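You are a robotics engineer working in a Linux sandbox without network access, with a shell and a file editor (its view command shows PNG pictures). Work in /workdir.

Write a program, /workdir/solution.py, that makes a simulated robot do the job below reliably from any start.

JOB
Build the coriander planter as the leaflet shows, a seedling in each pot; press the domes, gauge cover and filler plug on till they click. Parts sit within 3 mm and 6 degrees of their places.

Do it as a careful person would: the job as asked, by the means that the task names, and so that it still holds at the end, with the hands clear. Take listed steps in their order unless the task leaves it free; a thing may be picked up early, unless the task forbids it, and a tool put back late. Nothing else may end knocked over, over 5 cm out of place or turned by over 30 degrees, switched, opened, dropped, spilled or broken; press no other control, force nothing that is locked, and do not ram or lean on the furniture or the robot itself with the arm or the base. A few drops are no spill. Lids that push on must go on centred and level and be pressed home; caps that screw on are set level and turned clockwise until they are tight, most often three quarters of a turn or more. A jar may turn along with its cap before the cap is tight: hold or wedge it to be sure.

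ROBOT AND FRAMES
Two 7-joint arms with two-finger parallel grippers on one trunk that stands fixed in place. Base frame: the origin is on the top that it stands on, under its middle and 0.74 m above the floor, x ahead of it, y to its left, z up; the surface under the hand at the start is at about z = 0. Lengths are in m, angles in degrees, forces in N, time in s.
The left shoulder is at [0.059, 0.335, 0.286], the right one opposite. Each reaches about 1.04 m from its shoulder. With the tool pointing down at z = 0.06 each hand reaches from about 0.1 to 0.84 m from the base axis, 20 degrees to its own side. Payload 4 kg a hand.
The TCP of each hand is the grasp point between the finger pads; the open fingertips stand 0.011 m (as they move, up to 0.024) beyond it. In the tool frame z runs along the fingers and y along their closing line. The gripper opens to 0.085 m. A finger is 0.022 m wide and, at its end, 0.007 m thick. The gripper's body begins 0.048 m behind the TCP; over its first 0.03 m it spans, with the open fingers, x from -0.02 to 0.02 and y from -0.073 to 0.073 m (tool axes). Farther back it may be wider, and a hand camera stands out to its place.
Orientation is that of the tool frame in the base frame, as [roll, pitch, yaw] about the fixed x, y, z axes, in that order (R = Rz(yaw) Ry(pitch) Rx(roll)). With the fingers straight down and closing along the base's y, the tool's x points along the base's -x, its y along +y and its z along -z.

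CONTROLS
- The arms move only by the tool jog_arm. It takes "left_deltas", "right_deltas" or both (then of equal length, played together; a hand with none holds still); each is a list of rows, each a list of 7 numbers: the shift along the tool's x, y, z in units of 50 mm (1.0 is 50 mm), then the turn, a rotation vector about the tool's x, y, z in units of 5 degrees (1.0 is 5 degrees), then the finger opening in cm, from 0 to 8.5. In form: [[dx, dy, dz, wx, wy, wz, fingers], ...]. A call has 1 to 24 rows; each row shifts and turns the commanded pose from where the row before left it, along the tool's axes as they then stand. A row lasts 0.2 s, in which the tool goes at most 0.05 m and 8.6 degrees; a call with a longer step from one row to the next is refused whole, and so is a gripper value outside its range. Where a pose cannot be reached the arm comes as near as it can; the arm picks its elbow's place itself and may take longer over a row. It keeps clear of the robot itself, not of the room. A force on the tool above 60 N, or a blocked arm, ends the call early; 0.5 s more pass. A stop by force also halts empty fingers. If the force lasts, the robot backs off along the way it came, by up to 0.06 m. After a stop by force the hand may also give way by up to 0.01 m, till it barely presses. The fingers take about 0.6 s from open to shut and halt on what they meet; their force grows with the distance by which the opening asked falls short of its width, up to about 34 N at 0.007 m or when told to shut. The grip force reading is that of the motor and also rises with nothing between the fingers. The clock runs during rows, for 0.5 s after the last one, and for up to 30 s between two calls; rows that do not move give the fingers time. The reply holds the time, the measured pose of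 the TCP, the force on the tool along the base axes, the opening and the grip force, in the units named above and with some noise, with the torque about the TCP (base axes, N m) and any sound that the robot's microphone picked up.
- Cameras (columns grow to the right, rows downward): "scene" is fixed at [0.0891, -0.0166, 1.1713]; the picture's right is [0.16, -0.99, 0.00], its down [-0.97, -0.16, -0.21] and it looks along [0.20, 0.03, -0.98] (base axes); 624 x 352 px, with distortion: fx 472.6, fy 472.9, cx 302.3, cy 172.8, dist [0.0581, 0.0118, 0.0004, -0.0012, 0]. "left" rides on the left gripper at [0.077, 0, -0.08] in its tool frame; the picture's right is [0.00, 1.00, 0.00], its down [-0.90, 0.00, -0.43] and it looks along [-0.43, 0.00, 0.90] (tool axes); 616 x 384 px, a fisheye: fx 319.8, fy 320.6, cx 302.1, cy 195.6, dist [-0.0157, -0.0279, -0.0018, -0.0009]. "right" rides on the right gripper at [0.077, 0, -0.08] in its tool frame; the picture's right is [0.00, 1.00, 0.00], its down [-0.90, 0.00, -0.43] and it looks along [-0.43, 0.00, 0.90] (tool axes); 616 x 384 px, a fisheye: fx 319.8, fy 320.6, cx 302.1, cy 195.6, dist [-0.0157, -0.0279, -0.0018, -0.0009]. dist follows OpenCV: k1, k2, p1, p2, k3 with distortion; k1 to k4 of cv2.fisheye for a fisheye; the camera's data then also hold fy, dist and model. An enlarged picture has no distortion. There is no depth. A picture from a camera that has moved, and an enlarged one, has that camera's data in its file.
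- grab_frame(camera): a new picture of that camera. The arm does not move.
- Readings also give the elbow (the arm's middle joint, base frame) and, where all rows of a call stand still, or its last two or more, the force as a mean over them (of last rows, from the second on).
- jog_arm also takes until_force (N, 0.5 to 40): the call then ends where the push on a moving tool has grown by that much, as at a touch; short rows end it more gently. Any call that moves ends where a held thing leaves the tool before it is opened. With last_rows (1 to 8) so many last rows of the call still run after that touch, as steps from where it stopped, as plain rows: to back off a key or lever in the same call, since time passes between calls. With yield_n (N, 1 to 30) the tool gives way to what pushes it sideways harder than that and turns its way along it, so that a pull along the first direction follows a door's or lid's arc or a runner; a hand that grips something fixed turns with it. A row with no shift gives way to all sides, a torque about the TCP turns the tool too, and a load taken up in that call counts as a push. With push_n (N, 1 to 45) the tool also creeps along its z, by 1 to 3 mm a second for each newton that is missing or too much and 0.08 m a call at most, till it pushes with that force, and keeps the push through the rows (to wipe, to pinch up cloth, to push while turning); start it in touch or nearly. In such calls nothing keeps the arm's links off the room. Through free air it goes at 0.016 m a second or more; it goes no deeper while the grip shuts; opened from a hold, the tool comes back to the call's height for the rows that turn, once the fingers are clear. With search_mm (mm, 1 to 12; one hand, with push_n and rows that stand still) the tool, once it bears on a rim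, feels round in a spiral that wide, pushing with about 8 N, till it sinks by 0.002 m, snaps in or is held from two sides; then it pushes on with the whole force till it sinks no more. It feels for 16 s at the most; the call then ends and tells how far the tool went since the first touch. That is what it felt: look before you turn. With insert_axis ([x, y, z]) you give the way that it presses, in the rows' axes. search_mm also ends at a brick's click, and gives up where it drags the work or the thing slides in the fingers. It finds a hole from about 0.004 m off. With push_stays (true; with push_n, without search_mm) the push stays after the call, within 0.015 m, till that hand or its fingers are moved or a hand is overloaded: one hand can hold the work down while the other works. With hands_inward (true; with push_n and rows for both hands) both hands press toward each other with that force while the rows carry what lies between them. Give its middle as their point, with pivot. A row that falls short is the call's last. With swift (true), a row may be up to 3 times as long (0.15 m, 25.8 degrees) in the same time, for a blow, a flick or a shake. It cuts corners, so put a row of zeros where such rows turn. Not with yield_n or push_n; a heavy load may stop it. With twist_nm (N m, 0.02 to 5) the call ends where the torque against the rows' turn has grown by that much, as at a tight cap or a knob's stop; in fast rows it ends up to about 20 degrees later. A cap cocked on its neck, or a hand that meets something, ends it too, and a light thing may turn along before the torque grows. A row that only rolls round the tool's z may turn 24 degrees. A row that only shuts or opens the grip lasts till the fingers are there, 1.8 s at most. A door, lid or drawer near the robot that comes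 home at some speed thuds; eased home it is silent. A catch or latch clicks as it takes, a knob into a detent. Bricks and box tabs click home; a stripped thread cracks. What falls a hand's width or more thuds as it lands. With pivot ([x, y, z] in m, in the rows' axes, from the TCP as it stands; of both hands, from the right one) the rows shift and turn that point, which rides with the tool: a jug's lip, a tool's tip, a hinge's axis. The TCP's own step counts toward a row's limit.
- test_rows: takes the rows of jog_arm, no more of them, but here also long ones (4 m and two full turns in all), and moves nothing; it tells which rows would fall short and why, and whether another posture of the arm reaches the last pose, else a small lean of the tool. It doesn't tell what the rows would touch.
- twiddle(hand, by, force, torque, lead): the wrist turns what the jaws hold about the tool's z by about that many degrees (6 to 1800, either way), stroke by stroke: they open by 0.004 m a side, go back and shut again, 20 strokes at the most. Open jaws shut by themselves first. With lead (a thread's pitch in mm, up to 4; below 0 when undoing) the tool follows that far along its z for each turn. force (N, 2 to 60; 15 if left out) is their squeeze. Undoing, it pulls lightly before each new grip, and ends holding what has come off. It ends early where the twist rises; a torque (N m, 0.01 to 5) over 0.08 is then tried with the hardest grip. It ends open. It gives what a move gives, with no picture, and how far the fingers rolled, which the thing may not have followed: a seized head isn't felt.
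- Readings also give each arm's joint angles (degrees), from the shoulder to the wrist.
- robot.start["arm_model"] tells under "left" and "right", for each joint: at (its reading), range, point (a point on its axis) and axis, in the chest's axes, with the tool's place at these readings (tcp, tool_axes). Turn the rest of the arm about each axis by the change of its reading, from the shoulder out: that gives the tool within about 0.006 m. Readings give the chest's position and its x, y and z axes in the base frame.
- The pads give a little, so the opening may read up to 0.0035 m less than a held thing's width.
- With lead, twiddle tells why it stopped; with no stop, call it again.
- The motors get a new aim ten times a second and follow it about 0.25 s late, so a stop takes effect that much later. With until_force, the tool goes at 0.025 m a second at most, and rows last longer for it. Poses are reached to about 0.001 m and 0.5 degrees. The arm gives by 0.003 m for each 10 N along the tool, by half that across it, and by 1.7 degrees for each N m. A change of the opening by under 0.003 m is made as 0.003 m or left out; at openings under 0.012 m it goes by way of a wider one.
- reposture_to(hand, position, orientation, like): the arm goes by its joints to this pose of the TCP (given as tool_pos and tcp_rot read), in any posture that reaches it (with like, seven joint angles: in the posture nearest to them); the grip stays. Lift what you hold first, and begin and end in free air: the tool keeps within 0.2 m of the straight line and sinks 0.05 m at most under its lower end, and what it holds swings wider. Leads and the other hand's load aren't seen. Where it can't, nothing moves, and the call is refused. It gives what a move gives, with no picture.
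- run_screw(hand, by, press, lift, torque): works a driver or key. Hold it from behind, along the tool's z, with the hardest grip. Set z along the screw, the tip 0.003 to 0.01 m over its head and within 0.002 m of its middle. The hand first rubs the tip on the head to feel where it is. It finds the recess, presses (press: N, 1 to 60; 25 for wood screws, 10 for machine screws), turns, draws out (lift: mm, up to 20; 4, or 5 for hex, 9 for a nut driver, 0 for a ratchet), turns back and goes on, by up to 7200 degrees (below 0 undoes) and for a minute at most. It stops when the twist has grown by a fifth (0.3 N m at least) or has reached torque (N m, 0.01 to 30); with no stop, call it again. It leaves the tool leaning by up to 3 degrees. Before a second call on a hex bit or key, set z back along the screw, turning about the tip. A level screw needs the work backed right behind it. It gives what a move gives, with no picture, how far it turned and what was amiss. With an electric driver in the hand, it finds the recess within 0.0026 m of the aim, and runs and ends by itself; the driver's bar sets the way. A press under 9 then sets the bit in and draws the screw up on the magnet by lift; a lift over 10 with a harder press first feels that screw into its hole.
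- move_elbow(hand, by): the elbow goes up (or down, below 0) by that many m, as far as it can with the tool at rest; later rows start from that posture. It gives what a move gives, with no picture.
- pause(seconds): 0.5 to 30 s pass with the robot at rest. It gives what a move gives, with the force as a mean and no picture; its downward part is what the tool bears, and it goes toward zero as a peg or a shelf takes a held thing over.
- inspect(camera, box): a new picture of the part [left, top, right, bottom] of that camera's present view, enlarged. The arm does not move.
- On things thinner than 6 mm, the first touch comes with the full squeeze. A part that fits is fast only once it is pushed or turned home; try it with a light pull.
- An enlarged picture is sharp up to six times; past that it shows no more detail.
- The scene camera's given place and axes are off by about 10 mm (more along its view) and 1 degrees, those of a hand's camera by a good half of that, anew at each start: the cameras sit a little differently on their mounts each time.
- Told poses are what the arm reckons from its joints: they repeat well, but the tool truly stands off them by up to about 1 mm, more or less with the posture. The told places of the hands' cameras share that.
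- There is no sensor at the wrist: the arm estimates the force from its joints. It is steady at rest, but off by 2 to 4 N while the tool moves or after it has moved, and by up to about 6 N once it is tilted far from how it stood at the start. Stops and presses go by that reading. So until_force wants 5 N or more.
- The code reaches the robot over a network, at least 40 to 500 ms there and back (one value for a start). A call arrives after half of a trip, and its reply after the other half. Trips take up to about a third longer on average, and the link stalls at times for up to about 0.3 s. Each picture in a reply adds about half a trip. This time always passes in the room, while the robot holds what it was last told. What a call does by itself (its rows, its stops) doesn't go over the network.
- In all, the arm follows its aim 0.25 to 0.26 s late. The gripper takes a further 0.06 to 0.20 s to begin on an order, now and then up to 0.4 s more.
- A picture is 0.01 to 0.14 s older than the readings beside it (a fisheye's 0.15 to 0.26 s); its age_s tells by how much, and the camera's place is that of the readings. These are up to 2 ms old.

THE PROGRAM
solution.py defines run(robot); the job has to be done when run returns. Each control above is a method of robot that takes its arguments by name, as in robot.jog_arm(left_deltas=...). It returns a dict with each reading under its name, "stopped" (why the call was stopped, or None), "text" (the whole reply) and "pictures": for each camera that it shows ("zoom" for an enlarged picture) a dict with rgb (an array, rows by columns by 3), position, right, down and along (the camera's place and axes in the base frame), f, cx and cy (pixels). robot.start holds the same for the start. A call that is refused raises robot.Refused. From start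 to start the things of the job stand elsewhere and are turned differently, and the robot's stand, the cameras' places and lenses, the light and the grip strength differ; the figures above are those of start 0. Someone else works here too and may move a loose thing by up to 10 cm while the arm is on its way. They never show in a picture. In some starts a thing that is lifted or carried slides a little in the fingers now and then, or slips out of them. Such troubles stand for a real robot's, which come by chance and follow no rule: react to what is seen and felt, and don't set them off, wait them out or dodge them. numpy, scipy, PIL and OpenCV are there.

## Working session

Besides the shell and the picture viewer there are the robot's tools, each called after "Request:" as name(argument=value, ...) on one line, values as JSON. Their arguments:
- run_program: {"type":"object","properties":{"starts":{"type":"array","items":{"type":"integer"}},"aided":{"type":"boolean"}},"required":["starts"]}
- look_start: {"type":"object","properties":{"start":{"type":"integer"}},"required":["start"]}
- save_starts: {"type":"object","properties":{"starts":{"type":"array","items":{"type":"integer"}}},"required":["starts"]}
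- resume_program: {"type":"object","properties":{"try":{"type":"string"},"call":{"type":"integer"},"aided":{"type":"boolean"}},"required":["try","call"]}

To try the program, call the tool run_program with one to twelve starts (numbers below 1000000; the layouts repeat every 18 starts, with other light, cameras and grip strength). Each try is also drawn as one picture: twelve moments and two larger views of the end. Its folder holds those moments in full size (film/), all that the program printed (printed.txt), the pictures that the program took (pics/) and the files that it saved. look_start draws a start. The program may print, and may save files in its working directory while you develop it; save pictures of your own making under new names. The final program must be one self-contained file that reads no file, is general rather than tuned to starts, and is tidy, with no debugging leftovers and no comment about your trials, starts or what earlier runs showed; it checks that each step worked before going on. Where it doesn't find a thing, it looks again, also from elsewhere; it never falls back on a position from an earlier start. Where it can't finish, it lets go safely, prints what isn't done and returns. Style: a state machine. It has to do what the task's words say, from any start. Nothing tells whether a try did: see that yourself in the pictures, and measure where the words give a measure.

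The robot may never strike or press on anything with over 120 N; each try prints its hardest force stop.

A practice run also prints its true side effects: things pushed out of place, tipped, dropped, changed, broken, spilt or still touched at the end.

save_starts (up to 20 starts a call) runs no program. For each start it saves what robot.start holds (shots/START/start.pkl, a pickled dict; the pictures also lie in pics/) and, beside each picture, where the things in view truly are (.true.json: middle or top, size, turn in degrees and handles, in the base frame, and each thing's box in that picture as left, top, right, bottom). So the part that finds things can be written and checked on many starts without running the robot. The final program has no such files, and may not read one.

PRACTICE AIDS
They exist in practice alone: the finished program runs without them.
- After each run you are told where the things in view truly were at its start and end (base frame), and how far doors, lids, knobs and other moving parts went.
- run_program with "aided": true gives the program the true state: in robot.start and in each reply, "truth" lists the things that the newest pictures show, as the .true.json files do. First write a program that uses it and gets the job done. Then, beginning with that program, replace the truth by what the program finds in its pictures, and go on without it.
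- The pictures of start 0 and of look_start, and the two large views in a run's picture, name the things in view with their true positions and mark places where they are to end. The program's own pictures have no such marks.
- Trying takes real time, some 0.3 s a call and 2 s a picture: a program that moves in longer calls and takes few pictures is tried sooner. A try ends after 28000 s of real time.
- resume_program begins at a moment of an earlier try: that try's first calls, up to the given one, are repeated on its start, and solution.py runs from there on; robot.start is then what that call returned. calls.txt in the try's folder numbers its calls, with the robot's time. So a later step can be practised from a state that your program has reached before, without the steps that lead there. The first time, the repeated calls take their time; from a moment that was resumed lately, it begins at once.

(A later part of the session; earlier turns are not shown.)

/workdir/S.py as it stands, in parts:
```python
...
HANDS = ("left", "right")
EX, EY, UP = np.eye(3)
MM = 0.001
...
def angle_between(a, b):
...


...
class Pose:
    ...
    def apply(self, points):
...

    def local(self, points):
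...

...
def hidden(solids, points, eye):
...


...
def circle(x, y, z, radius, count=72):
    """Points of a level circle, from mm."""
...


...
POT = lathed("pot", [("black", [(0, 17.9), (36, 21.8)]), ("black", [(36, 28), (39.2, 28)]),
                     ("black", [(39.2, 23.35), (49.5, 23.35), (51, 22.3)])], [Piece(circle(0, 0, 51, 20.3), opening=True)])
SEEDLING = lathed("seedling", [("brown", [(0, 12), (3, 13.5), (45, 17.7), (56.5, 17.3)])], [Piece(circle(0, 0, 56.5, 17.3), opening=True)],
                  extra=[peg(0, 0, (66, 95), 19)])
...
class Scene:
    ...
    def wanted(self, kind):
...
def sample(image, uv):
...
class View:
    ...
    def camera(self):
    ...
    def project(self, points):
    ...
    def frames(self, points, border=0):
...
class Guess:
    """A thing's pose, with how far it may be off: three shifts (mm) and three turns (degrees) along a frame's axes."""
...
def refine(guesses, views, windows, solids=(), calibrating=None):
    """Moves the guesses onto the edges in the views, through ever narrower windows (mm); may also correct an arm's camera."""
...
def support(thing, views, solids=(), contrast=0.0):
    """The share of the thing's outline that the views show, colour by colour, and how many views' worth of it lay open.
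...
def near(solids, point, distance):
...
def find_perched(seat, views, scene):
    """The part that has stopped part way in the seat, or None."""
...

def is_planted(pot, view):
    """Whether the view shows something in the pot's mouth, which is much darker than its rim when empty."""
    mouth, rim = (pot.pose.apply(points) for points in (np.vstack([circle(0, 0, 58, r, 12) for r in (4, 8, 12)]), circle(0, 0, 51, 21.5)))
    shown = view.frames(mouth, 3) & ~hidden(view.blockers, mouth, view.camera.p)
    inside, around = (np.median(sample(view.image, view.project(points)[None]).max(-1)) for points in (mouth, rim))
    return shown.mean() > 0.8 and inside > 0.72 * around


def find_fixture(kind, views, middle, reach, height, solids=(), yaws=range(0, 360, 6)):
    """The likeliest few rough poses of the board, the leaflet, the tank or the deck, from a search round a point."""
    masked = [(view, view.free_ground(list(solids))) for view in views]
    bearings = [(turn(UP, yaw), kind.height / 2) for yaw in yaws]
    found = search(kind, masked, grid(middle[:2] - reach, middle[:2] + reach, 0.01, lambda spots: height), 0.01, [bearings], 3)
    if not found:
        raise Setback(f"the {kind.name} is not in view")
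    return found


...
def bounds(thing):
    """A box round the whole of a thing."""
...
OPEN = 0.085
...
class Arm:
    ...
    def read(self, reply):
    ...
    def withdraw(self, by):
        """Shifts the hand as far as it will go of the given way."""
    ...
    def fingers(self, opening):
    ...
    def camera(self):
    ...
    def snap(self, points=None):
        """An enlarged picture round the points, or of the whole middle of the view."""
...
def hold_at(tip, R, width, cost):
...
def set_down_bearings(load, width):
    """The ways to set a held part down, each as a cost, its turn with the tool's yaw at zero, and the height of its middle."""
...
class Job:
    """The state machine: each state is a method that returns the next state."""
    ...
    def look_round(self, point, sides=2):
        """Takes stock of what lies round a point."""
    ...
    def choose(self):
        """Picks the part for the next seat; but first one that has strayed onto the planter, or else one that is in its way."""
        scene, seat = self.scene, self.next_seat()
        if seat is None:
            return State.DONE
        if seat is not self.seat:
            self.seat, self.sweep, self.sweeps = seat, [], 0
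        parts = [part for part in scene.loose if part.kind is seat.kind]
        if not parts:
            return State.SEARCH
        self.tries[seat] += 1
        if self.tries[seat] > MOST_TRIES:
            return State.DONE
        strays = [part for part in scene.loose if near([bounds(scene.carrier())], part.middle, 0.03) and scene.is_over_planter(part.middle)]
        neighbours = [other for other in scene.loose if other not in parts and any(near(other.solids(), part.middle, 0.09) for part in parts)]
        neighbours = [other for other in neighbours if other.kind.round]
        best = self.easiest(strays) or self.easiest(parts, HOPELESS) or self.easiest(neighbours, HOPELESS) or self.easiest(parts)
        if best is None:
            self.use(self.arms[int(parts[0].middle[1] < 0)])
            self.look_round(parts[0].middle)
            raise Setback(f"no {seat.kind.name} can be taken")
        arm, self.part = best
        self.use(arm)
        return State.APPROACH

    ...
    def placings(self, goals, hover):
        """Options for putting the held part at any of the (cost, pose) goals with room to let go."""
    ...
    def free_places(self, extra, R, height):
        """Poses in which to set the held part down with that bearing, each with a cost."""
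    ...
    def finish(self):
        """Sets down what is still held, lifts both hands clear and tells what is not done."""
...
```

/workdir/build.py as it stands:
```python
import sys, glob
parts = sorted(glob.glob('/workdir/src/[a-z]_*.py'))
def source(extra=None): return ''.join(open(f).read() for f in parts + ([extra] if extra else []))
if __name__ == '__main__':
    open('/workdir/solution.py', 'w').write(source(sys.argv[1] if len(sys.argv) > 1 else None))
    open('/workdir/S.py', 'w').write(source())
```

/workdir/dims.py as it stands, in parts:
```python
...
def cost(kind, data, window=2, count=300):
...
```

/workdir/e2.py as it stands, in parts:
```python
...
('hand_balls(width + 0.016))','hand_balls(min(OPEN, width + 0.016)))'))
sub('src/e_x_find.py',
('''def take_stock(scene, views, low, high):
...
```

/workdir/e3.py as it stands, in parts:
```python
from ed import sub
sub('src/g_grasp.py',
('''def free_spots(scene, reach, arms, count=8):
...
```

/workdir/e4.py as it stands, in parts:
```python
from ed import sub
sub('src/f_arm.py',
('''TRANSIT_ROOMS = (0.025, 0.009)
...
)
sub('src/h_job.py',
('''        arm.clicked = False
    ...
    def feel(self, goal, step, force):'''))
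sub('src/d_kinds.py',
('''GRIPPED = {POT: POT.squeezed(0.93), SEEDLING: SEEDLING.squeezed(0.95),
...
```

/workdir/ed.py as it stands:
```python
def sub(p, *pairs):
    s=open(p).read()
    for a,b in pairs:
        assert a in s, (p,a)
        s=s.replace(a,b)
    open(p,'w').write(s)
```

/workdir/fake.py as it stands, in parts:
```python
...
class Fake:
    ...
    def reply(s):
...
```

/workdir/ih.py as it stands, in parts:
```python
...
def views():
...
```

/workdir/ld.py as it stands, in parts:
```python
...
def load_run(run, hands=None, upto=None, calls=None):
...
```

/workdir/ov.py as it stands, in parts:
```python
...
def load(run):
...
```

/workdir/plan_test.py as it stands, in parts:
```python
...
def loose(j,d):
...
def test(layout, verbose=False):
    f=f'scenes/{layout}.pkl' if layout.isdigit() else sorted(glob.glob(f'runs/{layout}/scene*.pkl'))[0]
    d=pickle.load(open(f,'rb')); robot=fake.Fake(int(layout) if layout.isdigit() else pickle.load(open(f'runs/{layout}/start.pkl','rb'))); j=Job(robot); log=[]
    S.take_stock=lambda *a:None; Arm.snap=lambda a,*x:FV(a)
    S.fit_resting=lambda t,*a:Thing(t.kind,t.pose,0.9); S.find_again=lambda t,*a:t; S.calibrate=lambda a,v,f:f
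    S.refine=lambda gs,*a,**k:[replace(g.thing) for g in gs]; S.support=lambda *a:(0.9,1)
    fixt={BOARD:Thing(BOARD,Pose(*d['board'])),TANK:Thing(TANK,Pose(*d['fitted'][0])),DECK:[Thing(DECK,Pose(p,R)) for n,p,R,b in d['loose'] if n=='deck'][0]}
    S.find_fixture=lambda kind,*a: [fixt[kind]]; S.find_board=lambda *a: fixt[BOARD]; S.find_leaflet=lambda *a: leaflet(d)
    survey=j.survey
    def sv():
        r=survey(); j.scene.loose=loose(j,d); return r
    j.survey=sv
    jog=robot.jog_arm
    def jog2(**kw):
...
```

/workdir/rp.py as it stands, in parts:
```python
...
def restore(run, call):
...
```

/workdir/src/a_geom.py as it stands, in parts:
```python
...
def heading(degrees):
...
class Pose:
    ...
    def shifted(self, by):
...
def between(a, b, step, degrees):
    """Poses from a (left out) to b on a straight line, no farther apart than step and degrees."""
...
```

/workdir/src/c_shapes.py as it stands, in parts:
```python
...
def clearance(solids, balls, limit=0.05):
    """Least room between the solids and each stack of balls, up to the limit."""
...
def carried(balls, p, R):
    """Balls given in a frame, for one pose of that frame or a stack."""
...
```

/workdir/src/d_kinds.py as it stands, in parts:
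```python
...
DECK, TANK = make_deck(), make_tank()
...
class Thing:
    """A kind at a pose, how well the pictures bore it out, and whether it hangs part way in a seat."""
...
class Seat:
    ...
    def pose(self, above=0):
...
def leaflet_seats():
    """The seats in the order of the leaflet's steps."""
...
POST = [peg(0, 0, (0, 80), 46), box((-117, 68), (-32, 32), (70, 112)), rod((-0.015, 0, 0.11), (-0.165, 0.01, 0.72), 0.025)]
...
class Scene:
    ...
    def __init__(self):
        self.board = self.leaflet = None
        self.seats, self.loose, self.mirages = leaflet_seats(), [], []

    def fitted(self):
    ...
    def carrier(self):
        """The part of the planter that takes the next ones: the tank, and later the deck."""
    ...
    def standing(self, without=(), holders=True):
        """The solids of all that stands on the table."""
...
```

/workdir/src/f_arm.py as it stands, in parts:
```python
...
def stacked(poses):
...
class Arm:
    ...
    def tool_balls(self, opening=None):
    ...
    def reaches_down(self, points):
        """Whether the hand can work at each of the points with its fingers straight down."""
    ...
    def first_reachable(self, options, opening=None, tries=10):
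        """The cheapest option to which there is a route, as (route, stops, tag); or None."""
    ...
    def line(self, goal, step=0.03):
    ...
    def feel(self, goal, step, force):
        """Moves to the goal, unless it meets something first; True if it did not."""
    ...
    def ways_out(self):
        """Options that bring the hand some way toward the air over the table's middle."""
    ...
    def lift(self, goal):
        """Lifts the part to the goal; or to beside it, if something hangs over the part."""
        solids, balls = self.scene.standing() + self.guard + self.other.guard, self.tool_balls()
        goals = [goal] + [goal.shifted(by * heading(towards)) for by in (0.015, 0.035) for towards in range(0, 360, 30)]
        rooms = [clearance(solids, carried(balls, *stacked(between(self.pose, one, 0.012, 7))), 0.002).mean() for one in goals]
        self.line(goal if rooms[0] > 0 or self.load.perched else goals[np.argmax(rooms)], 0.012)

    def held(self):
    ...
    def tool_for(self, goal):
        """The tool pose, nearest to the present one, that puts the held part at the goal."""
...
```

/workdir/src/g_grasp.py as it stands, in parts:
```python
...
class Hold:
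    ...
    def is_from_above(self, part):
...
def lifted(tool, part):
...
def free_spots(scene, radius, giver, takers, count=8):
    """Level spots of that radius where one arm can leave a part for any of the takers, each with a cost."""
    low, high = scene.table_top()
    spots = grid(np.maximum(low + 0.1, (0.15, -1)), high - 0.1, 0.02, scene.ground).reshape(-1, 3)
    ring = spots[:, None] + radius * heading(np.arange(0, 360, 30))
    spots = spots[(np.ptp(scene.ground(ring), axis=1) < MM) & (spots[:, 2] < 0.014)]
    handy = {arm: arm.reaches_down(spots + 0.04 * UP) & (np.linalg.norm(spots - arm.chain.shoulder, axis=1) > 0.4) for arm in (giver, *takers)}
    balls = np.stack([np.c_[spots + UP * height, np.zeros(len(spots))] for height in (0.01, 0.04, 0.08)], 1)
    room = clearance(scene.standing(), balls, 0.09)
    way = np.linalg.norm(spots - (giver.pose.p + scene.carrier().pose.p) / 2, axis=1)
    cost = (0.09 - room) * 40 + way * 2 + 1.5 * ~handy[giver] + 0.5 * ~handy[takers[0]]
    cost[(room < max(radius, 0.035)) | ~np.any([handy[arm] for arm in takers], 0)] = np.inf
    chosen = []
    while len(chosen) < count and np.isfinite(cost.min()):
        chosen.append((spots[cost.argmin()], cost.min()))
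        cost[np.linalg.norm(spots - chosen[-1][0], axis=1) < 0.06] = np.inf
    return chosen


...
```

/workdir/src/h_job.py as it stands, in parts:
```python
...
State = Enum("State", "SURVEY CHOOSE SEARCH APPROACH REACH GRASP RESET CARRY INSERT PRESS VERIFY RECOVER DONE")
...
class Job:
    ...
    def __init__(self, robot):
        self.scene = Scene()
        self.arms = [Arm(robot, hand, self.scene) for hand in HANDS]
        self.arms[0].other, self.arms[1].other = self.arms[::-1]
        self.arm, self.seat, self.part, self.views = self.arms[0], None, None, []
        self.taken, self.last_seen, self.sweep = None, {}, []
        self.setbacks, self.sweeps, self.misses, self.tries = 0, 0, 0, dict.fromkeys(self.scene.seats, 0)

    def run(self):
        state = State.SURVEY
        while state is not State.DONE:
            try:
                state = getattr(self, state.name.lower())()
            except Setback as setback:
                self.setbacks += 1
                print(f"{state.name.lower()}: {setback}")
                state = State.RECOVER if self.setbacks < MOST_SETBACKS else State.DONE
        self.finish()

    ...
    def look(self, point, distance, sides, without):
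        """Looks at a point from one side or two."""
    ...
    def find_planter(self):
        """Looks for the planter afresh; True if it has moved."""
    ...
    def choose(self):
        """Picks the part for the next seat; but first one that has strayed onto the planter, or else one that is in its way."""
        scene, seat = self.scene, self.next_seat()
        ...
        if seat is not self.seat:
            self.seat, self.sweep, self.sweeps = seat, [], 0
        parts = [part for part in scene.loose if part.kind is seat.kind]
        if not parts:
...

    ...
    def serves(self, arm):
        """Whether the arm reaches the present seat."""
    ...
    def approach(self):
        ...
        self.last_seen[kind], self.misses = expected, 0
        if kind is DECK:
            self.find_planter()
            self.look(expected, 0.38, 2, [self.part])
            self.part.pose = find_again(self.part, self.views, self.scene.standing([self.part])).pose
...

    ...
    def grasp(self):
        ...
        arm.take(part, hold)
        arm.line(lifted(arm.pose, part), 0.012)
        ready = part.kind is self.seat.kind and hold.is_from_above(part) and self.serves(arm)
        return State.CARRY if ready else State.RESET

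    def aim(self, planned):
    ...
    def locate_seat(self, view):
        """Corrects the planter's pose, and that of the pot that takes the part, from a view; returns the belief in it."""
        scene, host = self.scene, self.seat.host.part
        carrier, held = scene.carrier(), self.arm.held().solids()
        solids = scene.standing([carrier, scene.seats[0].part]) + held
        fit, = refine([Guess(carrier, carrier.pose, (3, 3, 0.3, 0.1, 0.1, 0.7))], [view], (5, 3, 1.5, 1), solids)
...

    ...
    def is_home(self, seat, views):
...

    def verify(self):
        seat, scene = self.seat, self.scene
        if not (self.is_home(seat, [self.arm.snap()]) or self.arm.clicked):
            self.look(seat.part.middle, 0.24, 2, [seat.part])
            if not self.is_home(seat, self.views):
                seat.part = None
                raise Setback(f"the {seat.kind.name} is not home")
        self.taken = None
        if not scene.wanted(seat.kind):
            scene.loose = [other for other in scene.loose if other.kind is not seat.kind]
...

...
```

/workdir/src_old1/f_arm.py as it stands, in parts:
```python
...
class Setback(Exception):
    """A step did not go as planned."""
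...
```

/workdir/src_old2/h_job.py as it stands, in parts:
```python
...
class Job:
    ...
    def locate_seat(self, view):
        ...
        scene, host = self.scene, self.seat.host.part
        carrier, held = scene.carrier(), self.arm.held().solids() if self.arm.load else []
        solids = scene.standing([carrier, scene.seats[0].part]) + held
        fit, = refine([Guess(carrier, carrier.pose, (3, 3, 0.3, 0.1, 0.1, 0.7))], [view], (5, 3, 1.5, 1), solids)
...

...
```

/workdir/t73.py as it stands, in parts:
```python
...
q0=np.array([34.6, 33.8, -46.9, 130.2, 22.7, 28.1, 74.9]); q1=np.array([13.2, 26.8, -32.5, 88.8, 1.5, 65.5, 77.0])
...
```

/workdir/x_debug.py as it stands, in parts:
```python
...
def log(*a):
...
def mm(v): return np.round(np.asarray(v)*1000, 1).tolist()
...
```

```bash
cd /workdir && python3 - <<'E'
from ed import sub
sub('src/f_arm.py',
('''        """Lifts the part to the goal; or to beside it, if something hangs over the part."""
        solids, balls = self.scene.standing() + self.guard + self.other.guard, self.tool_balls()
        goals = [goal] + [goal.shifted(by * heading(towards)) for by in (0.015, 0.035) for towards in range(0, 360, 30)]
        rooms = [clearance(solids, carried(balls, *stacked(between(self.pose, one, 0.012, 7))), 0.002).mean() for one in goals]
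        self.line(goal if rooms[0] > 0 or self.load.perched else goals[np.argmax(rooms)], 0.012)
''','''        """Lifts the part to the goal; or to beside it, where the foot of the camera's post hangs over the part."""
        goals = [goal] + [goal.shifted(by * heading(towards)) for by in (0.015, 0.035) for towards in range(0, 360, 30)]
        ways = [carried(self.tool_balls(), *stacked(between(self.pose, one, 0.006, 7))) for one in goals]
        self.line(goals[np.argmax([(clearance(POST, way, 0.003) - 0.003).mean() for way in ways])], 0.012)
'''))
sub('src/d_kinds.py',
('''        self.seats, self.loose, self.mirages = leaflet_seats(), [], []
''','''        self.seats, self.loose = leaflet_seats(), []
        self.mirages, self.awkward_spots = [], []
'''))
sub('src/g_grasp.py',
('''    handy = {arm: arm.reaches_down(spots + 0.04 * UP) & (np.linalg.norm(spots - arm.chain.shoulder, axis=1) > 0.4) for arm in (giver, *takers)}
''','''    away = {arm: np.linalg.norm((spots - arm.chain.shoulder)[:, :2], axis=1) for arm in (giver, giver.other)}
    handy = {arm: arm.reaches_down(spots + 0.04 * UP) & (away[arm] > 0.28) & (away[arm.other] > 0.18) for arm in away}
'''),
('''    cost[(room < max(radius, 0.035))''','''    cost += sum(np.linalg.norm((spots - spot)[:, :2], axis=1) < 0.06 for spot in scene.awkward_spots)
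    cost[(room < max(radius, 0.035))'''))
sub('src/h_job.py',
('''        self.taken, self.last_seen, self.sweep = None, {}, []
''','''        self.taken, self.trouble, self.last_seen, self.sweep = None, None, {}, []
'''),
('''                self.setbacks += 1
''','''                self.trouble, self.setbacks = setback, self.setbacks + 1
'''),
('''            self.seat, self.sweep, self.sweeps = seat, [], 0
''','''            self.seat, self.sweep, self.sweeps, scene.awkward_spots = seat, [], 0, []
'''),
('''        if kind is DECK:
            self.find_planter()
''','''        if self.part.perched:
            return State.REACH
        if kind is DECK:
            self.find_planter()
'''),
('''        arm.line(lifted(arm.pose, part), 0.012)
        ready = part.kind is self.seat.kind and hold.is_from_above(part) and self.serves(arm)
        return State.CARRY if ready else State.RESET
''','''        arm.lift(lifted(arm.pose, part))
        if part.kind is self.seat.kind and hold.is_from_above(part) and self.serves(arm):
            return State.CARRY
        scene.awkward_spots.append(part.middle)
        return State.RESET
'''),
('''        carrier, held = scene.carrier(), self.arm.held().solids()
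''','''        carrier, held = scene.carrier(), self.arm.held().solids() if self.arm.load else []
'''),
('''            self.look(seat.part.middle, 0.24, 2, [seat.part])
            if not self.is_home(seat, self.views):
                seat.part = None
                raise Setback(f"the {seat.kind.name} is not home")
        self.taken = None
''','''            if not self.has_a_closer_look():
                raise Setback(f"the {seat.kind.name} is not home")
        self.taken = None
'''),
('''    def verify(self):
        seat, scene = self.seat, self.scene
''','''    def has_a_closer_look(self):
        """Looks at the present seat from two sides; True if its part is home, and else the seat counts as empty."""
        seat = self.seat
        seat.part = Thing(seat.kind, seat.pose())
        try:
            self.look(seat.part.middle, 0.24, 2, [seat.part])
            if seat.kind.round:
                self.locate_seat(self.views[-1])
            home = self.is_home(seat, self.views)
        finally:
            part, seat.part = seat.part, None
        seat.part = part if home else None
        return home

    def verify(self):
        seat, scene = self.seat, self.scene
'''))
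E
grep -n "def has_a_closer_look" -B14 -A85 src/h_job.py
```

```text
364-        self.seat.part = Thing(self.seat.kind, self.seat.pose())
365-        self.arm.let_go(HOVER)
366-        return State.VERIFY
367-
368-    # Checking, and putting things right.
369-
370-    def is_home(self, seat, views):
371-        part = seat.part
372-        solids = self.scene.standing([part] + [seat.host.part] * (part.kind is DECK))
373-        fit, = refine([Guess(part, part.pose, (2, 2, 2, 2, 2, 0 if part.kind.round else 1))], views, (4, 2, 1.2), solids)
374-        seen = support(fit, views, solids)[0] > 0.3 or (part.kind is SEEDLING and any(is_planted(seat.host.part, view) for view in views))
375-        off = np.abs(seat.pose().local(fit.pose.p)) / MM
376-        return seen and (off < (3.5, 3.5, 3)).all() and angle_between(fit.pose.axis, UP) < 6
377-
378:    def has_a_closer_look(self):
379-        """Looks at the present seat from two sides; True if its part is home, and else the seat counts as empty."""
380-        seat = self.seat
381-        seat.part = Thing(seat.kind, seat.pose())
382-        try:
383-            self.look(seat.part.middle, 0.24, 2, [seat.part])
384-            if seat.kind.round:
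385-                self.locate_seat(self.views[-1])
386-            home = self.is_home(seat, self.views)
387-        finally:
388-            part, seat.part = seat.part, None
389-        seat.part = part if home else None
390-        return home
391-
392-    def verify(self):
393-        seat, scene = self.seat, self.scene
394-        if not (self.is_home(seat, [self.arm.snap()]) or self.arm.clicked):
395-            if not self.has_a_closer_look():
396-                raise Setback(f"the {seat.kind.name} is not home")
397-        self.taken = None
398-        if not scene.wanted(seat.kind):
399-            scene.loose = [other for other in scene.loose if other.kind is not seat.kind]
400-        return State.CHOOSE
401-
402-    def lift_clear(self):
403-        self.arm.withdraw(UP * np.clip(0.27 - self.arm.pose.p[2], 0.001, 0.09))
404-
405-    def recover(self):
406-        """Frees the hand, and looks for a part that has got away."""
407-        arm, scene = self.arm, self.scene
408-        if arm.load:
409-            self.lift_clear()
410-            return State.RESET
411-        if arm.pose.p[2] < 0.25:
412-            arm.fingers(min(OPEN, arm.gap + 0.012))
413-            arm.withdraw(-0.05 * arm.pose.axis)
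414-        if self.seat is None and not scene.seats[1].part:
415-            return State.SURVEY
416-        if self.taken and self.seat.part is None:
417-            kind, self.taken, self.sweep = self.taken, None, []
418-            self.look_for_lost(kind, arm.pose.p)
419-        return State.VERIFY if self.taken else State.CHOOSE
420-
421-    def look_for_lost(self, kind, point):
422-        """Looks for a part that has left the fingers about here: in its seat, and lying about."""
423-        scene, seat = self.scene, self.seat
424-        self.last_seen[kind] = point
425-        at_seat = kind is seat.kind and np.linalg.norm((point - seat.pose().p)[:2]) < 0.08
426-        if kind is DECK:
427-            scene.loose.append(Thing(DECK, seat.pose() if at_seat else self.part.pose, 1.0))
428-            return
429-        if at_seat:
430-            self.look(seat.pose(kind.height / MM / 2).p, 0.24, 2, [])
431-            perched = find_perched(seat, self.views, scene)
432-            if perched:
433-                scene.loose.append(perched)
434-                return
435-        self.look_round(point)
436-
437-    def finish(self):
438-        """Sets down what is still held, lifts both hands clear and tells what is not done."""
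439-        for arm in self.arms:
440-            with suppress(Setback):
441-                if arm.load:
442-                    arm.feel(arm.pose.shifted(-UP * arm.pose.p[2]), 0.005, 6)
443-                    arm.let_go(HOVER)
444-            with suppress(Setback):
445-                arm.park()
446-        left = [seat.kind.name for seat in self.scene.seats if seat.part is None]
447-        print("Not fitted: " + ", ".join(left) if left else "The planter is built.")
448-
449-
450-def run(robot):
451-    Job(robot).run()
```

```bash
cd /workdir && python3 - <<'E'
from ed import sub
s=open('src/h_job.py').read()
a=s.index('    def is_home(self, seat, views):'); b=s.index('    def finish(self):')
s=s[:a]+'''    def is_home(self, seat, views):
        kind, pose = seat.kind, seat.pose()
        solids = self.scene.standing([seat.part] + [seat.host.part] * (kind is DECK))
        fit, = refine([Guess(Thing(kind, pose), pose, (2, 2, 2, 2, 2, 0 if kind.round else 1))], views, (4, 2, 1.2), solids)
        seen = support(fit, views, solids)[0] > 0.3 or any(is_planted(seat, view) for view in views)
        return seen and (np.abs(pose.local(fit.pose.p)) / MM < (3.5, 3.5, 3)).all() and angle_between(fit.pose.axis, UP) < 6

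    def verify(self):
        seat = self.seat
        if not (self.is_home(seat, [self.arm.snap()]) or self.arm.clicked):
            self.look(seat.part.middle, 0.24, 2, [seat.part])
            if seat.kind.round:
                self.locate_seat(self.views[-1])
            if not self.is_home(seat, self.views):
                seat.part = None
                raise Setback(f"the {seat.kind.name} is not home")
        self.taken = None
        return State.CHOOSE

    def lift_clear(self):
        self.arm.withdraw(UP * np.clip(0.27 - self.arm.pose.p[2], 0.001, 0.09))

    def recover(self):
        """Frees the hand, sees whether a bump has moved the planter, and looks for a part that has got away."""
        arm, scene, point = self.arm, self.scene, self.arm.pose.p
        if arm.load:
            self.lift_clear()
        elif point[2] < 0.25:
            arm.fingers(min(OPEN, arm.gap + 0.012))
            arm.withdraw(-0.05 * arm.pose.axis)
        if self.seat is None and not scene.seats[1].part:
            return State.SURVEY
        if isinstance(self.trouble, Bump) and near([bounds(scene.carrier())], point, 0.2):
            with suppress(Setback):
                self.find_planter()
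        if arm.load:
            return State.RESET
        if self.taken and self.seat.part is None:
            kind, self.taken, self.sweep = self.taken, None, []
            self.look_for_lost(kind, point)
        return State.VERIFY if self.taken else State.CHOOSE

    def look_for_lost(self, kind, point):
        """Looks for a part that has left the fingers about here: in the seats below, where it may have fallen home, and lying about."""
        scene, self.last_seen[kind] = self.scene, point
        seats = [seat for seat in scene.seats if seat.kind is kind is self.seat.kind and seat.part is None
                 and np.linalg.norm((point - seat.pose().p)[:2]) < 0.08]
        if kind is DECK:
            scene.loose.append(Thing(DECK, seats[0].pose() if seats else self.part.pose, 1.0))
            return
        for seat in sorted(seats, key=lambda seat: np.linalg.norm(point - seat.pose().p)):
            self.look(seat.pose(kind.height / MM / 2).p, 0.24, 2, [])
            perched = find_perched(seat, self.views, scene)
            if (perched or all(is_planted(seat, view) for view in self.views)) and not seat.clicks and self.is_home(seat, self.views):
                seat.part = Thing(kind, seat.pose())
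                return
            if perched:
                scene.loose.append(perched)
                return
        self.look_round(point)

'''+s[b:]
open('src/h_job.py','w').write(s)
sub('src/h_job.py',
('''        parts = [part for part in scene.loose if part.kind is seat.kind]
''','''        scene.loose = [part for part in scene.loose if scene.wanted(part.kind)]
        parts = [part for part in scene.loose if part.kind is seat.kind]
'''))
sub('src/e_x_find.py',
('''def is_planted(pot, view):
    """Whether the view shows something in the pot's mouth, which is much darker than its rim when empty."""
    mouth, rim = (pot.pose.apply(points)''','''def is_planted(seat, view):
    """Whether the seat is a pot with something in its mouth, which is much darker than its rim when empty."""
    if seat.kind is not SEEDLING:
        return False
    mouth, rim = (seat.host.part.pose.apply(points)'''))
E
python3 build.py x_debug.py; export OMP_NUM_THREADS=1
cat > t75.py <<'E'
"""False positives of the 'fell home' test on empty seats; from look views of finished runs."""
import sys, ld, rp, numpy as np, pickle
from S import *
for run in sys.argv[1:]:
    meta=pickle.load(open(f'runs/{run}/views.pkl','rb'))
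    calls=[m['call'] for m in meta if m['state']=='VERIFY']
    job,arms,views=ld.load_run(run,calls=calls); out=[]
    for v in views:
        j,robot,m=rp.restore(run,v.meta['call'])
        for h in HANDS: arms[h].correction=m['scene']['cor'][h]
        i=m['seat']; sc=j.scene
        for k,tag in ((i+1,'empty'),(i,'full')):
            if k>=len(sc.seats): continue
            seat=sc.seats[k]
            if seat.kind is DECK or seat.host.part is None or not v.frames(seat.pose(20).p,10): continue
            keep=seat.part; seat.part=None
            import S; S.LIKELY=-1
            p=find_perched(seat,[v],sc); home=j.is_home(seat,[v]); pl=is_planted(seat,v)
            seat.part=keep
            out.append((seat.kind.name,tag,round(float(p.belief),2),int(home),int(pl)))
    for key in sorted({o[:2] for o in out}): print(run[-3:],key,[o[2:] for o in out if o[:2]==key],flush=True)
E
(timeout 500 python3 t75.py 026_start136 026_start111 > tmp/a.txt 2>&1 & timeout 500 python3 t75.py 026_start122 026_start110 > tmp/b.txt 2>&1; wait); cat tmp/a.txt tmp/b.txt | sort -k2 | cut -c1-160
```

```text
111 ('dome', 'empty') [(0.22, 0, 0), (0.24, 0, 0), (0.29, 0, 0), (0.2, 0, 0)]
122 ('dome', 'empty') [(0.26, 0, 0), (0.27, 0, 0), (0.23, 0, 0)]
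136 ('dome', 'empty') [(0.26, 0, 0), (0.3, 0, 0), (0.23, 0, 0)]
110 ('dome', 'empty') [(0.31, 0, 0), (0.26, 0, 0), (0.31, 0, 0)]
136 ('dome', 'full') [(0.67, 1, 0), (0.52, 1, 0), (0.62, 1, 0), (0.55, 1, 0)]
110 ('dome', 'full') [(0.67, 1, 0), (0.68, 1, 0), (0.59, 1, 0), (0.63, 1, 0)]
122 ('dome', 'full') [(0.69, 1, 0), (0.57, 1, 0), (0.61, 1, 0), (0.51, 1, 0)]
111 ('dome', 'full') [(0.69, 1, 0), (0.61, 1, 0), (0.67, 1, 0), (0.57, 1, 0)]
122 ('filler plug', 'empty') [(0.04, 0, 0)]
110 ('filler plug', 'empty') [(0.06, 0, 0)]
136 ('filler plug', 'empty') [(0.07, 0, 0)]
111 ('filler plug', 'empty') [(0.14, 0, 0)]
111 ('filler plug', 'full') [(0.89, 1, 0)]
136 ('filler plug', 'full') [(0.89, 1, 0)]
110 ('filler plug', 'full') [(0.93, 1, 0)]
122 ('filler plug', 'full') [(0.93, 1, 0)]
122 ('float', 'empty') [(0.12, 0, 0)]
111 ('float', 'empty') [(0.25, 0, 0)]
110 ('float', 'empty') [(0.27, 0, 0)]
122 ('float', 'full') [(0.46, 1, 0)]
110 ('float', 'full') [(0.47, 1, 0)]
111 ('float', 'full') [(0.48, 1, 0)]
136 ('float', 'full') [(0.5, 1, 0)]
122 ('gauge cover', 'empty') [(0.08, 0, 0)]
110 ('gauge cover', 'empty') [(0.1, 0, 0)]
136 ('gauge cover', 'empty') [(0.12, 0, 0)]
111 ('gauge cover', 'empty') [(0.18, 0, 0)]
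110 ('gauge cover', 'full') [(0.56, 1, 0)]
122 ('gauge cover', 'full') [(0.59, 1, 0)]
136 ('gauge cover', 'full') [(0.62, 1, 0)]
111 ('gauge cover', 'full') [(0.67, 1, 0)]
136 ('pot', 'empty') [(0.0, 0, 0), (0.22, 0, 0), (0.15, 0, 0), (0.18, 0, 0)]
111 ('pot', 'empty') [(0.0, 0, 0), (0.25, 0, 0), (0.23, 0, 0), (0.22, 0, 0)]
110 ('pot', 'empty') [(0.0, 0, 0), (0.49, 0, 0), (0.43, 0, 0), (0.15, 0, 0)]
122 ('pot', 'empty') [(0.16, 0, 0), (0.19, 0, 0), (0.22, 0, 0)]
111 ('pot', 'full') [(0.75, 1, 0), (0.78, 1, 0), (0.78, 1, 0), (0.78, 1, 0)]
110 ('pot', 'full') [(0.78, 1, 0), (0.77, 1, 0), (0.78, 1, 0), (0.77, 1, 0)]
122 ('pot', 'full') [(0.78, 1, 0), (0.78, 1, 0), (0.74, 1, 0), (0.76, 1, 0)]
136 ('pot', 'full') [(0.78, 1, 0), (0.78, 1, 0), (0.78, 1, 0), (0.72, 1, 0)]
110 ('seedling', 'empty') [(0.16, 0, 0), (0.34, 0, 0), (0.53, 0, 0), (0.35, 0, 0)]
136 ('seedling', 'empty') [(0.44, 0, 0), (0.79, 0, 0), (0.46, 1, 0)]
111 ('seedling', 'empty') [(0.44, 1, 0), (0.88, 0, 0), (0.77, 1, 0)]
122 ('seedling', 'empty') [(0.51, 0, 0), (0.88, 0, 0), (0.57, 1, 0)]
122 ('seedling', 'full') [(0.72, 1, 1), (0.76, 1, 1), (0.88, 1, 1), (0.88, 1, 1)]
110 ('seedling', 'full') [(0.84, 1, 1), (0.82, 1, 1), (0.89, 1, 1), (0.91, 1, 1)]
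111 ('seedling', 'full') [(0.89, 1, 1), (0.9, 1, 1), (0.92, 1, 1), (0.9, 1, 1)]
136 ('seedling', 'full') [(0.9, 1, 1), (0.85, 1, 1), (0.66, 1, 1), (0.58, 1, 1)]
136 ('wick', 'empty') [(0.0, 0, 0), (0.0, 0, 0), (0.0, 0, 0)]
110 ('wick', 'empty') [(0.0, 0, 0), (0.52, 0, 0), (0.24, 0, 0)]
111 ('wick', 'empty') [(0.0, 0, 0), (0.56, 0, 0), (0.69, 0, 0)]
122 ('wick', 'empty') [(0.7, 1, 0), (0.65, 0, 0), (0.62, 0, 0)]
136 ('wick', 'full') [(0.64, 1, 0), (0.77, 1, 0), (0.77, 1, 0), (0.76, 1, 0)]
110 ('wick', 'full') [(0.68, 1, 0), (0.75, 1, 0), (0.72, 1, 0), (0.71, 1, 0)]
111 ('wick', 'full') [(0.71, 1, 0), (0.76, 1, 0), (0.75, 1, 0), (0.75, 1, 0)]
122 ('wick', 'full') [(0.74, 1, 0), (0.78, 1, 0), (0.75, 1, 0), (0.79, 1, 0)]
```

```bash
cd /workdir && python3 - <<'E'
from ed import sub
sub('src/h_job.py',
('''        seen = support(fit, views, solids)[0] > 0.3 or any(is_planted(seat, view) for view in views)
''','''        seen = is_planted(seat.host.part, views) if kind is SEEDLING else support(fit, views, solids)[0] > 0.3
'''),
('''            perched = find_perched(seat, self.views, scene)
            if (perched or all(is_planted(seat, view) for view in self.views)) and not seat.clicks and self.is_home(seat, self.views):
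                seat.part = Thing(kind, seat.pose())
                return
            if perched:
''','''            if kind is SEEDLING and self.is_home(seat, self.views):
                seat.part = Thing(kind, seat.pose())
                return
            perched = find_perched(seat, self.views, scene)
            if perched and (kind is not SEEDLING or is_planted(seat.host.part, self.views)):
'''))
s=open('src/e_x_find.py').read()
a=s.index('def is_planted'); b=s.index('def find_fixture')
s=s[:a]+'''def mouth_shade(pot, view):
    """How bright a pot's mouth is beside its rim; NaN if the view does not show it."""
    mouth, rim = (pot.pose.apply(points) for points in (np.vstack([circle(0, 0, 58, r, 12) for r in (4, 8, 12)]), circle(0, 0, 51, 21.5)))
    shown = view.frames(mouth, 3) & ~hidden(view.blockers, mouth, view.camera.p)
    inside, around = (np.median(sample(view.image, view.project(points)[None]).max(-1)) for points in (mouth, rim))
    return inside / around if shown.mean() > 0.8 else np.nan


def is_planted(pot, views):
    """Whether the views show something in the pot's mouth, which is much darker than its rim when empty."""
    return any(mouth_shade(pot, view) > 0.72 for view in views)


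'''+s[b:]
open('src/e_x_find.py','w').write(s)
E
python3 build.py x_debug.py; export OMP_NUM_THREADS=1
cat > t76.py <<'E'
import sys, ld, rp, numpy as np, pickle, glob
from S import *
for run in sys.argv[1:]:
    meta=pickle.load(open(f'runs/{run}/views.pkl','rb'))
    calls=[m['call'] for m in meta if m['state'] in('VERIFY','RECOVER','APPROACH') and m['seat'] and 13<=m['seat']<=16]
    job,arms,views=ld.load_run(run,calls=calls); full=[];empty=[];ver=[]
    for v in views:
        m=v.meta; d=m['scene']
        for h in HANDS: arms[h].correction=d['cor'][h]
        for k in range(4):
            if d['fitted'][9+k] is None: continue
            pot=Thing(POT,Pose(*d['fitted'][9+k]))
            if angle_between(v.camera.p-pot.middle,UP)>32: continue
            s=mouth_shade(pot,v)
            if not np.isnan(s): (full if d['fitted'][13+k] is not None else empty).append(s)
            if m['state']=='VERIFY' and m['seat']==13+k: ver.append(round(float(s),2))
    print(run,'verify',ver,'full',len(full),np.round(np.sort(full)[:3],2),'empty',len(empty),np.round(np.sort(empty)[-3:],2),flush=True)
E
(timeout 550 python3 t76.py $(cd runs; ls -d 026_*) > tmp/a.txt 2>&1 & timeout 550 python3 t76.py $(cd runs; ls -d 023_* 022_*) > tmp/b.txt 2>&1; wait); cat tmp/a.txt tmp/b.txt | cut -c1-160
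```

```text
026_start108 verify [1.49, 1.17, 1.31, 1.63] full 7 [1.17 1.21 1.21] empty 3 [0.26 0.26 0.38]
026_start109 verify [1.34, 1.61, 1.36, 1.43] full 8 [1.11 1.28 1.34] empty 2 [0.41 0.42]
026_start110 verify [1.15, 1.3, 1.17, 1.24] full 7 [1.15 1.17 1.24] empty 0 []
026_start111 verify [1.29, 1.23, 1.33, 1.31] full 11 [1.23 1.27 1.29] empty 4 [0.38 0.41 0.43]
026_start112 verify [1.14, 1.1, 1.44, 1.34] full 9 [1.04 1.1  1.14] empty 0 []
026_start116 verify [] full 0 [] empty 0 []
026_start119 verify [0.99, 1.6, 1.66, 1.28] full 7 [0.99 1.16 1.27] empty 2 [0.25 0.39]
026_start120 verify [1.16, 1.19, 1.05, 1.52] full 8 [1.05 1.08 1.16] empty 2 [0.38 0.45]
026_start122 verify [2.06, 1.25, 1.31, 1.1] full 9 [0.92 1.1  1.25] empty 2 [0.27 0.37]
026_start123 verify [1.06, 1.38, 1.23] full 14 [1.06 1.12 1.14] empty 6 [1.46 1.65 2.09]
026_start125 verify [1.36] full 3 [1.36 1.91 1.99] empty 1 [0.35]
026_start136 verify [1.16, 1.69, 1.78, 1.88] full 9 [1.13 1.15 1.16] empty 2 [0.41 0.47]
022_start100 verify [1.07, 1.38, 1.55, 1.91] full 10 [1.07 1.18 1.23] empty 1 [0.28]
022_start74 verify [1.41, 1.45, 1.21, 1.56] full 7 [1.21 1.41 1.45] empty 2 [0.3  0.37]
022_start77 verify [1.11, 1.14, 1.59, 1.52] full 8 [1.11 1.14 1.43] empty 3 [0.27 0.29 0.38]
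022_start78 verify [1.41, 1.44, 1.06, 1.83] full 8 [1.06 1.27 1.41] empty 3 [0.4  0.42 0.53]
022_start80 verify [1.5, 1.24, 1.5, 1.2] full 6 [1.15 1.2  1.24] empty 0 []
022_start83 verify [1.22, 1.24, 1.57, 1.79] full 6 [1.22 1.24 1.37] empty 3 [0.37 0.39 0.4 ]
022_start84 verify [1.01, 0.95, 1.06, 1.49] full 5 [0.95 1.01 1.06] empty 3 [0.26 0.27 0.3 ]
022_start85 verify [1.75, 1.36, 1.34, 1.25] full 6 [1.05 1.25 1.34] empty 3 [0.4  0.42 0.42]
022_start86 verify [1.47, 1.62, 1.5, 1.31] full 7 [1.31 1.46 1.47] empty 0 []
022_start87 verify [1.27, 1.18, 1.68, 1.92] full 6 [1.18 1.27 1.53] empty 3 [0.22 0.24 0.28]
022_start88 verify [1.31, 1.86, 1.78, 1.67] full 7 [1.31 1.42 1.57] empty 3 [0.35 0.37 0.41]
022_start89 verify [1.49, 1.57, 1.19, 1.14] full 7 [1.14 1.19 1.21] empty 0 []
023_start103 verify [1.26, 1.28, 1.05, 1.46] full 7 [1.05 1.12 1.26] empty 1 [0.3]
023_start106 verify [1.19, 1.72, 1.57, 1.82] full 10 [1.16 1.19 1.48] empty 4 [0.28 0.4  0.56]
023_start118 verify [1.17, 1.52, 1.82] full 6 [1.17 1.32 1.49] empty 0 []
023_start90 verify [1.46, 1.43, 1.35, 1.42] full 6 [1.35 1.42 1.43] empty 2 [0.3 0.5]
023_start91 verify [1.36, 1.18, 1.27, 1.4] full 7 [1.18 1.27 1.28] empty 2 [0.25 0.36]
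023_start92 verify [1.19, 1.4, 1.17, 1.34] full 8 [1.17 1.19 1.34] empty 0 []
023_start93 verify [1.38, 1.34, 1.57, 1.38] full 9 [1.24 1.34 1.38] empty 4 [0.32 0.38 0.43]
023_start94 verify [1.25, 1.93, 1.21, 1.55] full 9 [1.21 1.25 1.37] empty 0 []
023_start95 verify [1.55, 1.41, 1.5, 1.49] full 7 [1.24 1.24 1.41] empty 5 [0.4  0.43 0.44]
023_start96 verify [1.67, 1.22, 1.98, 1.59] full 5 [1.19 1.22 1.59] empty 3 [0.27 0.3  0.4 ]
023_start97 verify [1.19, 1.63, 1.37, 1.97] full 4 [1.19 1.37 1.63] empty 4 [0.42 0.42 0.44]
023_start99 verify [1.04, 1.36, 0.96, 1.05] full 10 [0.96 1.04 1.05] empty 5 [0.38 0.42 0.49]
```

```bash
cd /workdir && export OMP_NUM_THREADS=1 && cat >> t73.py <<'E'
robot.q['right']=q0.copy(); robot.gap['right']=0.0387; a.read(robot.reply()); a.hold=hold_at(np.zeros(3),np.eye(3),0.04,0); a.gap=0.0387
goals=[goal for way in set_down_bearings(a.load,a.hold.width) for goal in j.free_places(*way)]
best=a.first_reachable(j.placings(goals,0.05)); print(best and ([p.p.round(3) for p in best[0].leave][-1:], best[0].postures, best[1][0].p))
out=a.first_reachable(a.ways_out()); print(out and [p.p.round(3) for p in out[0].leave])
P=Pose(np.array([95.5,-33.9,30.8])*MM,a.pose.R); a.pose=P; a.line=lambda g,s: print('lift to',g.p); a.lift(P.shifted(0.05*UP))
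E
timeout 100 python3 t73.py | tail -4; (timeout 470 python3 plan_test.py 026_start116 026_start125 > tmp/pt_a.txt 2>&1 & timeout 470 python3 plan_test.py 026_start136 026_start109 > tmp/pt_b.txt 2>&1; wait); tail -c 1500 tmp/pt_a.txt; tail -c 1500 tmp/pt_b.txt
```

```text
        -20.46855128,   61.52478106,   99.68874858]), array([-125.3412311 ,  -17.08374849, -131.78116086,  104.29269101,
        -27.97612541,   67.33778646,  103.99983529])], array([ 0.39256809, -0.13263714,  0.09348992]))
[array([ 0.126, -0.034,  0.11 ]), array([ 0.156, -0.034,  0.14 ]), array([ 0.186, -0.034,  0.17 ])]
lift to [ 0.1305 -0.0339  0.0808]
Traceback (most recent call last):
  File "/workdir/plan_test.py", line 64, in <module>
    for l in sys.argv[1:]: test(l)
                           ~~~~^^^
  File "/workdir/plan_test.py", line 60, in test
    t=time.time(); j.run()
                   ~~~~~^^
  File "/workdir/S.py", line 1746, in run
    state = getattr(self, state.name.lower())()
  File "/workdir/S.py", line 2098, in verify
    if not (self.is_home(seat, [self.arm.snap()]) or self.arm.clicked):
            ~~~~~~~~~~~~^^^^^^^^^^^^^^^^^^^^^^^^^
  File "/workdir/S.py", line 2093, in is_home
    seen = is_planted(seat.host.part, views) if kind is SEEDLING else support(fit, views, solids)[0] > 0.3
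           ~~~~~~~~~~^^^^^^^^^^^^^^^^^^^^^^^
  File "/workdir/S.py", line 1007, in is_planted
    return any(mouth_shade(pot, view) > 0.72 for view in views)
  File "/workdir/S.py", line 1007, in <genexpr>
    return any(mouth_shade(pot, view) > 0.72 for view in views)
               ~~~~~~~~~~~^^^^^^^^^^^
  File "/workdir/S.py", line 1001, in mouth_shade
    inside, around = (np.median(sample(view.image, view.project(points)[None]).max(-1)) for points in (mouth, rim))
    ^^^^^^^^^^^^^^
  File "/workdir/S.py", line 1001, in <genexpr>
    inside, around = (np.median(sample(view.image, view.project(points)[None]).max(-1)) for points in (mouth, rim))
                                       ^^^^^^^^^^
AttributeError: 'FV' object has no attribute 'image'
Traceback (most recent call last):
  File "/workdir/plan_test.py", line 64, in <module>
    for l in sys.argv[1:]: test(l)
                           ~~~~^^^
  File "/workdir/plan_test.py", line 60, in test
    t=time.time(); j.run()
                   ~~~~~^^
  File "/workdir/S.py", line 1746, in run
    state = getattr(self, state.name.lower())()
  File "/workdir/S.py", line 2098, in verify
    if not (self.is_home(seat, [self.arm.snap()]) or self.arm.clicked):
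            ~~~~~~~~~~~~^^^^^^^^^^^^^^^^^^^^^^^^^
  File "/workdir/S.py", line 2093, in is_home
    seen = is_planted(seat.host.part, views) if kind is SEEDLING else support(fit, views, solids)[0] > 0.3
           ~~~~~~~~~~^^^^^^^^^^^^^^^^^^^^^^^
  File "/workdir/S.py", line 1007, in is_planted
    return any(mouth_shade(pot, view) > 0.72 for view in views)
  File "/workdir/S.py", line 1007, in <genexpr>
    return any(mouth_shade(pot, view) > 0.72 for view in views)
               ~~~~~~~~~~~^^^^^^^^^^^
  File "/workdir/S.py", line 1001, in mouth_shade
    inside, around = (np.median(sample(view.image, view.project(points)[None]).max(-1)) for points in (mouth, rim))
    ^^^^^^^^^^^^^^
  File "/workdir/S.py", line 1001, in <genexpr>
    inside, around = (np.median(sample(view.image, view.project(points)[None]).max(-1)) for points in (mouth, rim))
                                       ^^^^^^^^^^
AttributeError: 'FV' object has no attribute 'image'
```

```bash
cd /workdir && export OMP_NUM_THREADS=1 && sed -i 's/S.support=lambda \*a:(0.9,1)/S.support=lambda *a:(0.9,1); S.is_planted=lambda *a:True/' plan_test.py && cat x_debug.py > x_drop.py && cat >> x_drop.py <<'E'

_DROPPED = set()
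_insert = Job.insert
def _drop(j):
    a, seat = j.arm, j.seat
    i = j.scene.seats.index(seat)
    if i in (2, 5, 6, 7, 8, 10, 14, 18, 19) and i not in _DROPPED:
        _DROPPED.add(i)
        rng = np.random.default_rng(int(abs(j.scene.board.pose.p[1]) * 1e6) + i)
        off = rng.uniform(0, 5) * heading(rng.uniform(0, 360)) * MM
        above = seat.free + 8 if rng.random() < 0.5 else seat.entry + 8
        a.feel(a.tool_for(seat.pose(above).shifted(off * (above > seat.free))), 0.005, 7)
        log('DROP', seat.kind.name, above, mm(off))
        load, a.load = a.load, None
        a.fingers(min(OPEN, a.gap + 0.014)); a.line(a.pose.shifted(0.06 * UP), 0.015); a.load = load; a.fingers(0)
    return _insert(j)
Job.insert = _drop
MOST_SETBACKS = 32
E
python3 build.py x_drop.py && (nohup timeout 1500 python3 plan_test.py 026_start116 026_start125 026_start136 026_start109 026_start112 026_start119 026_start120 > tmp/pt_a.txt 2>&1 &)
```

```text
(no output)
```

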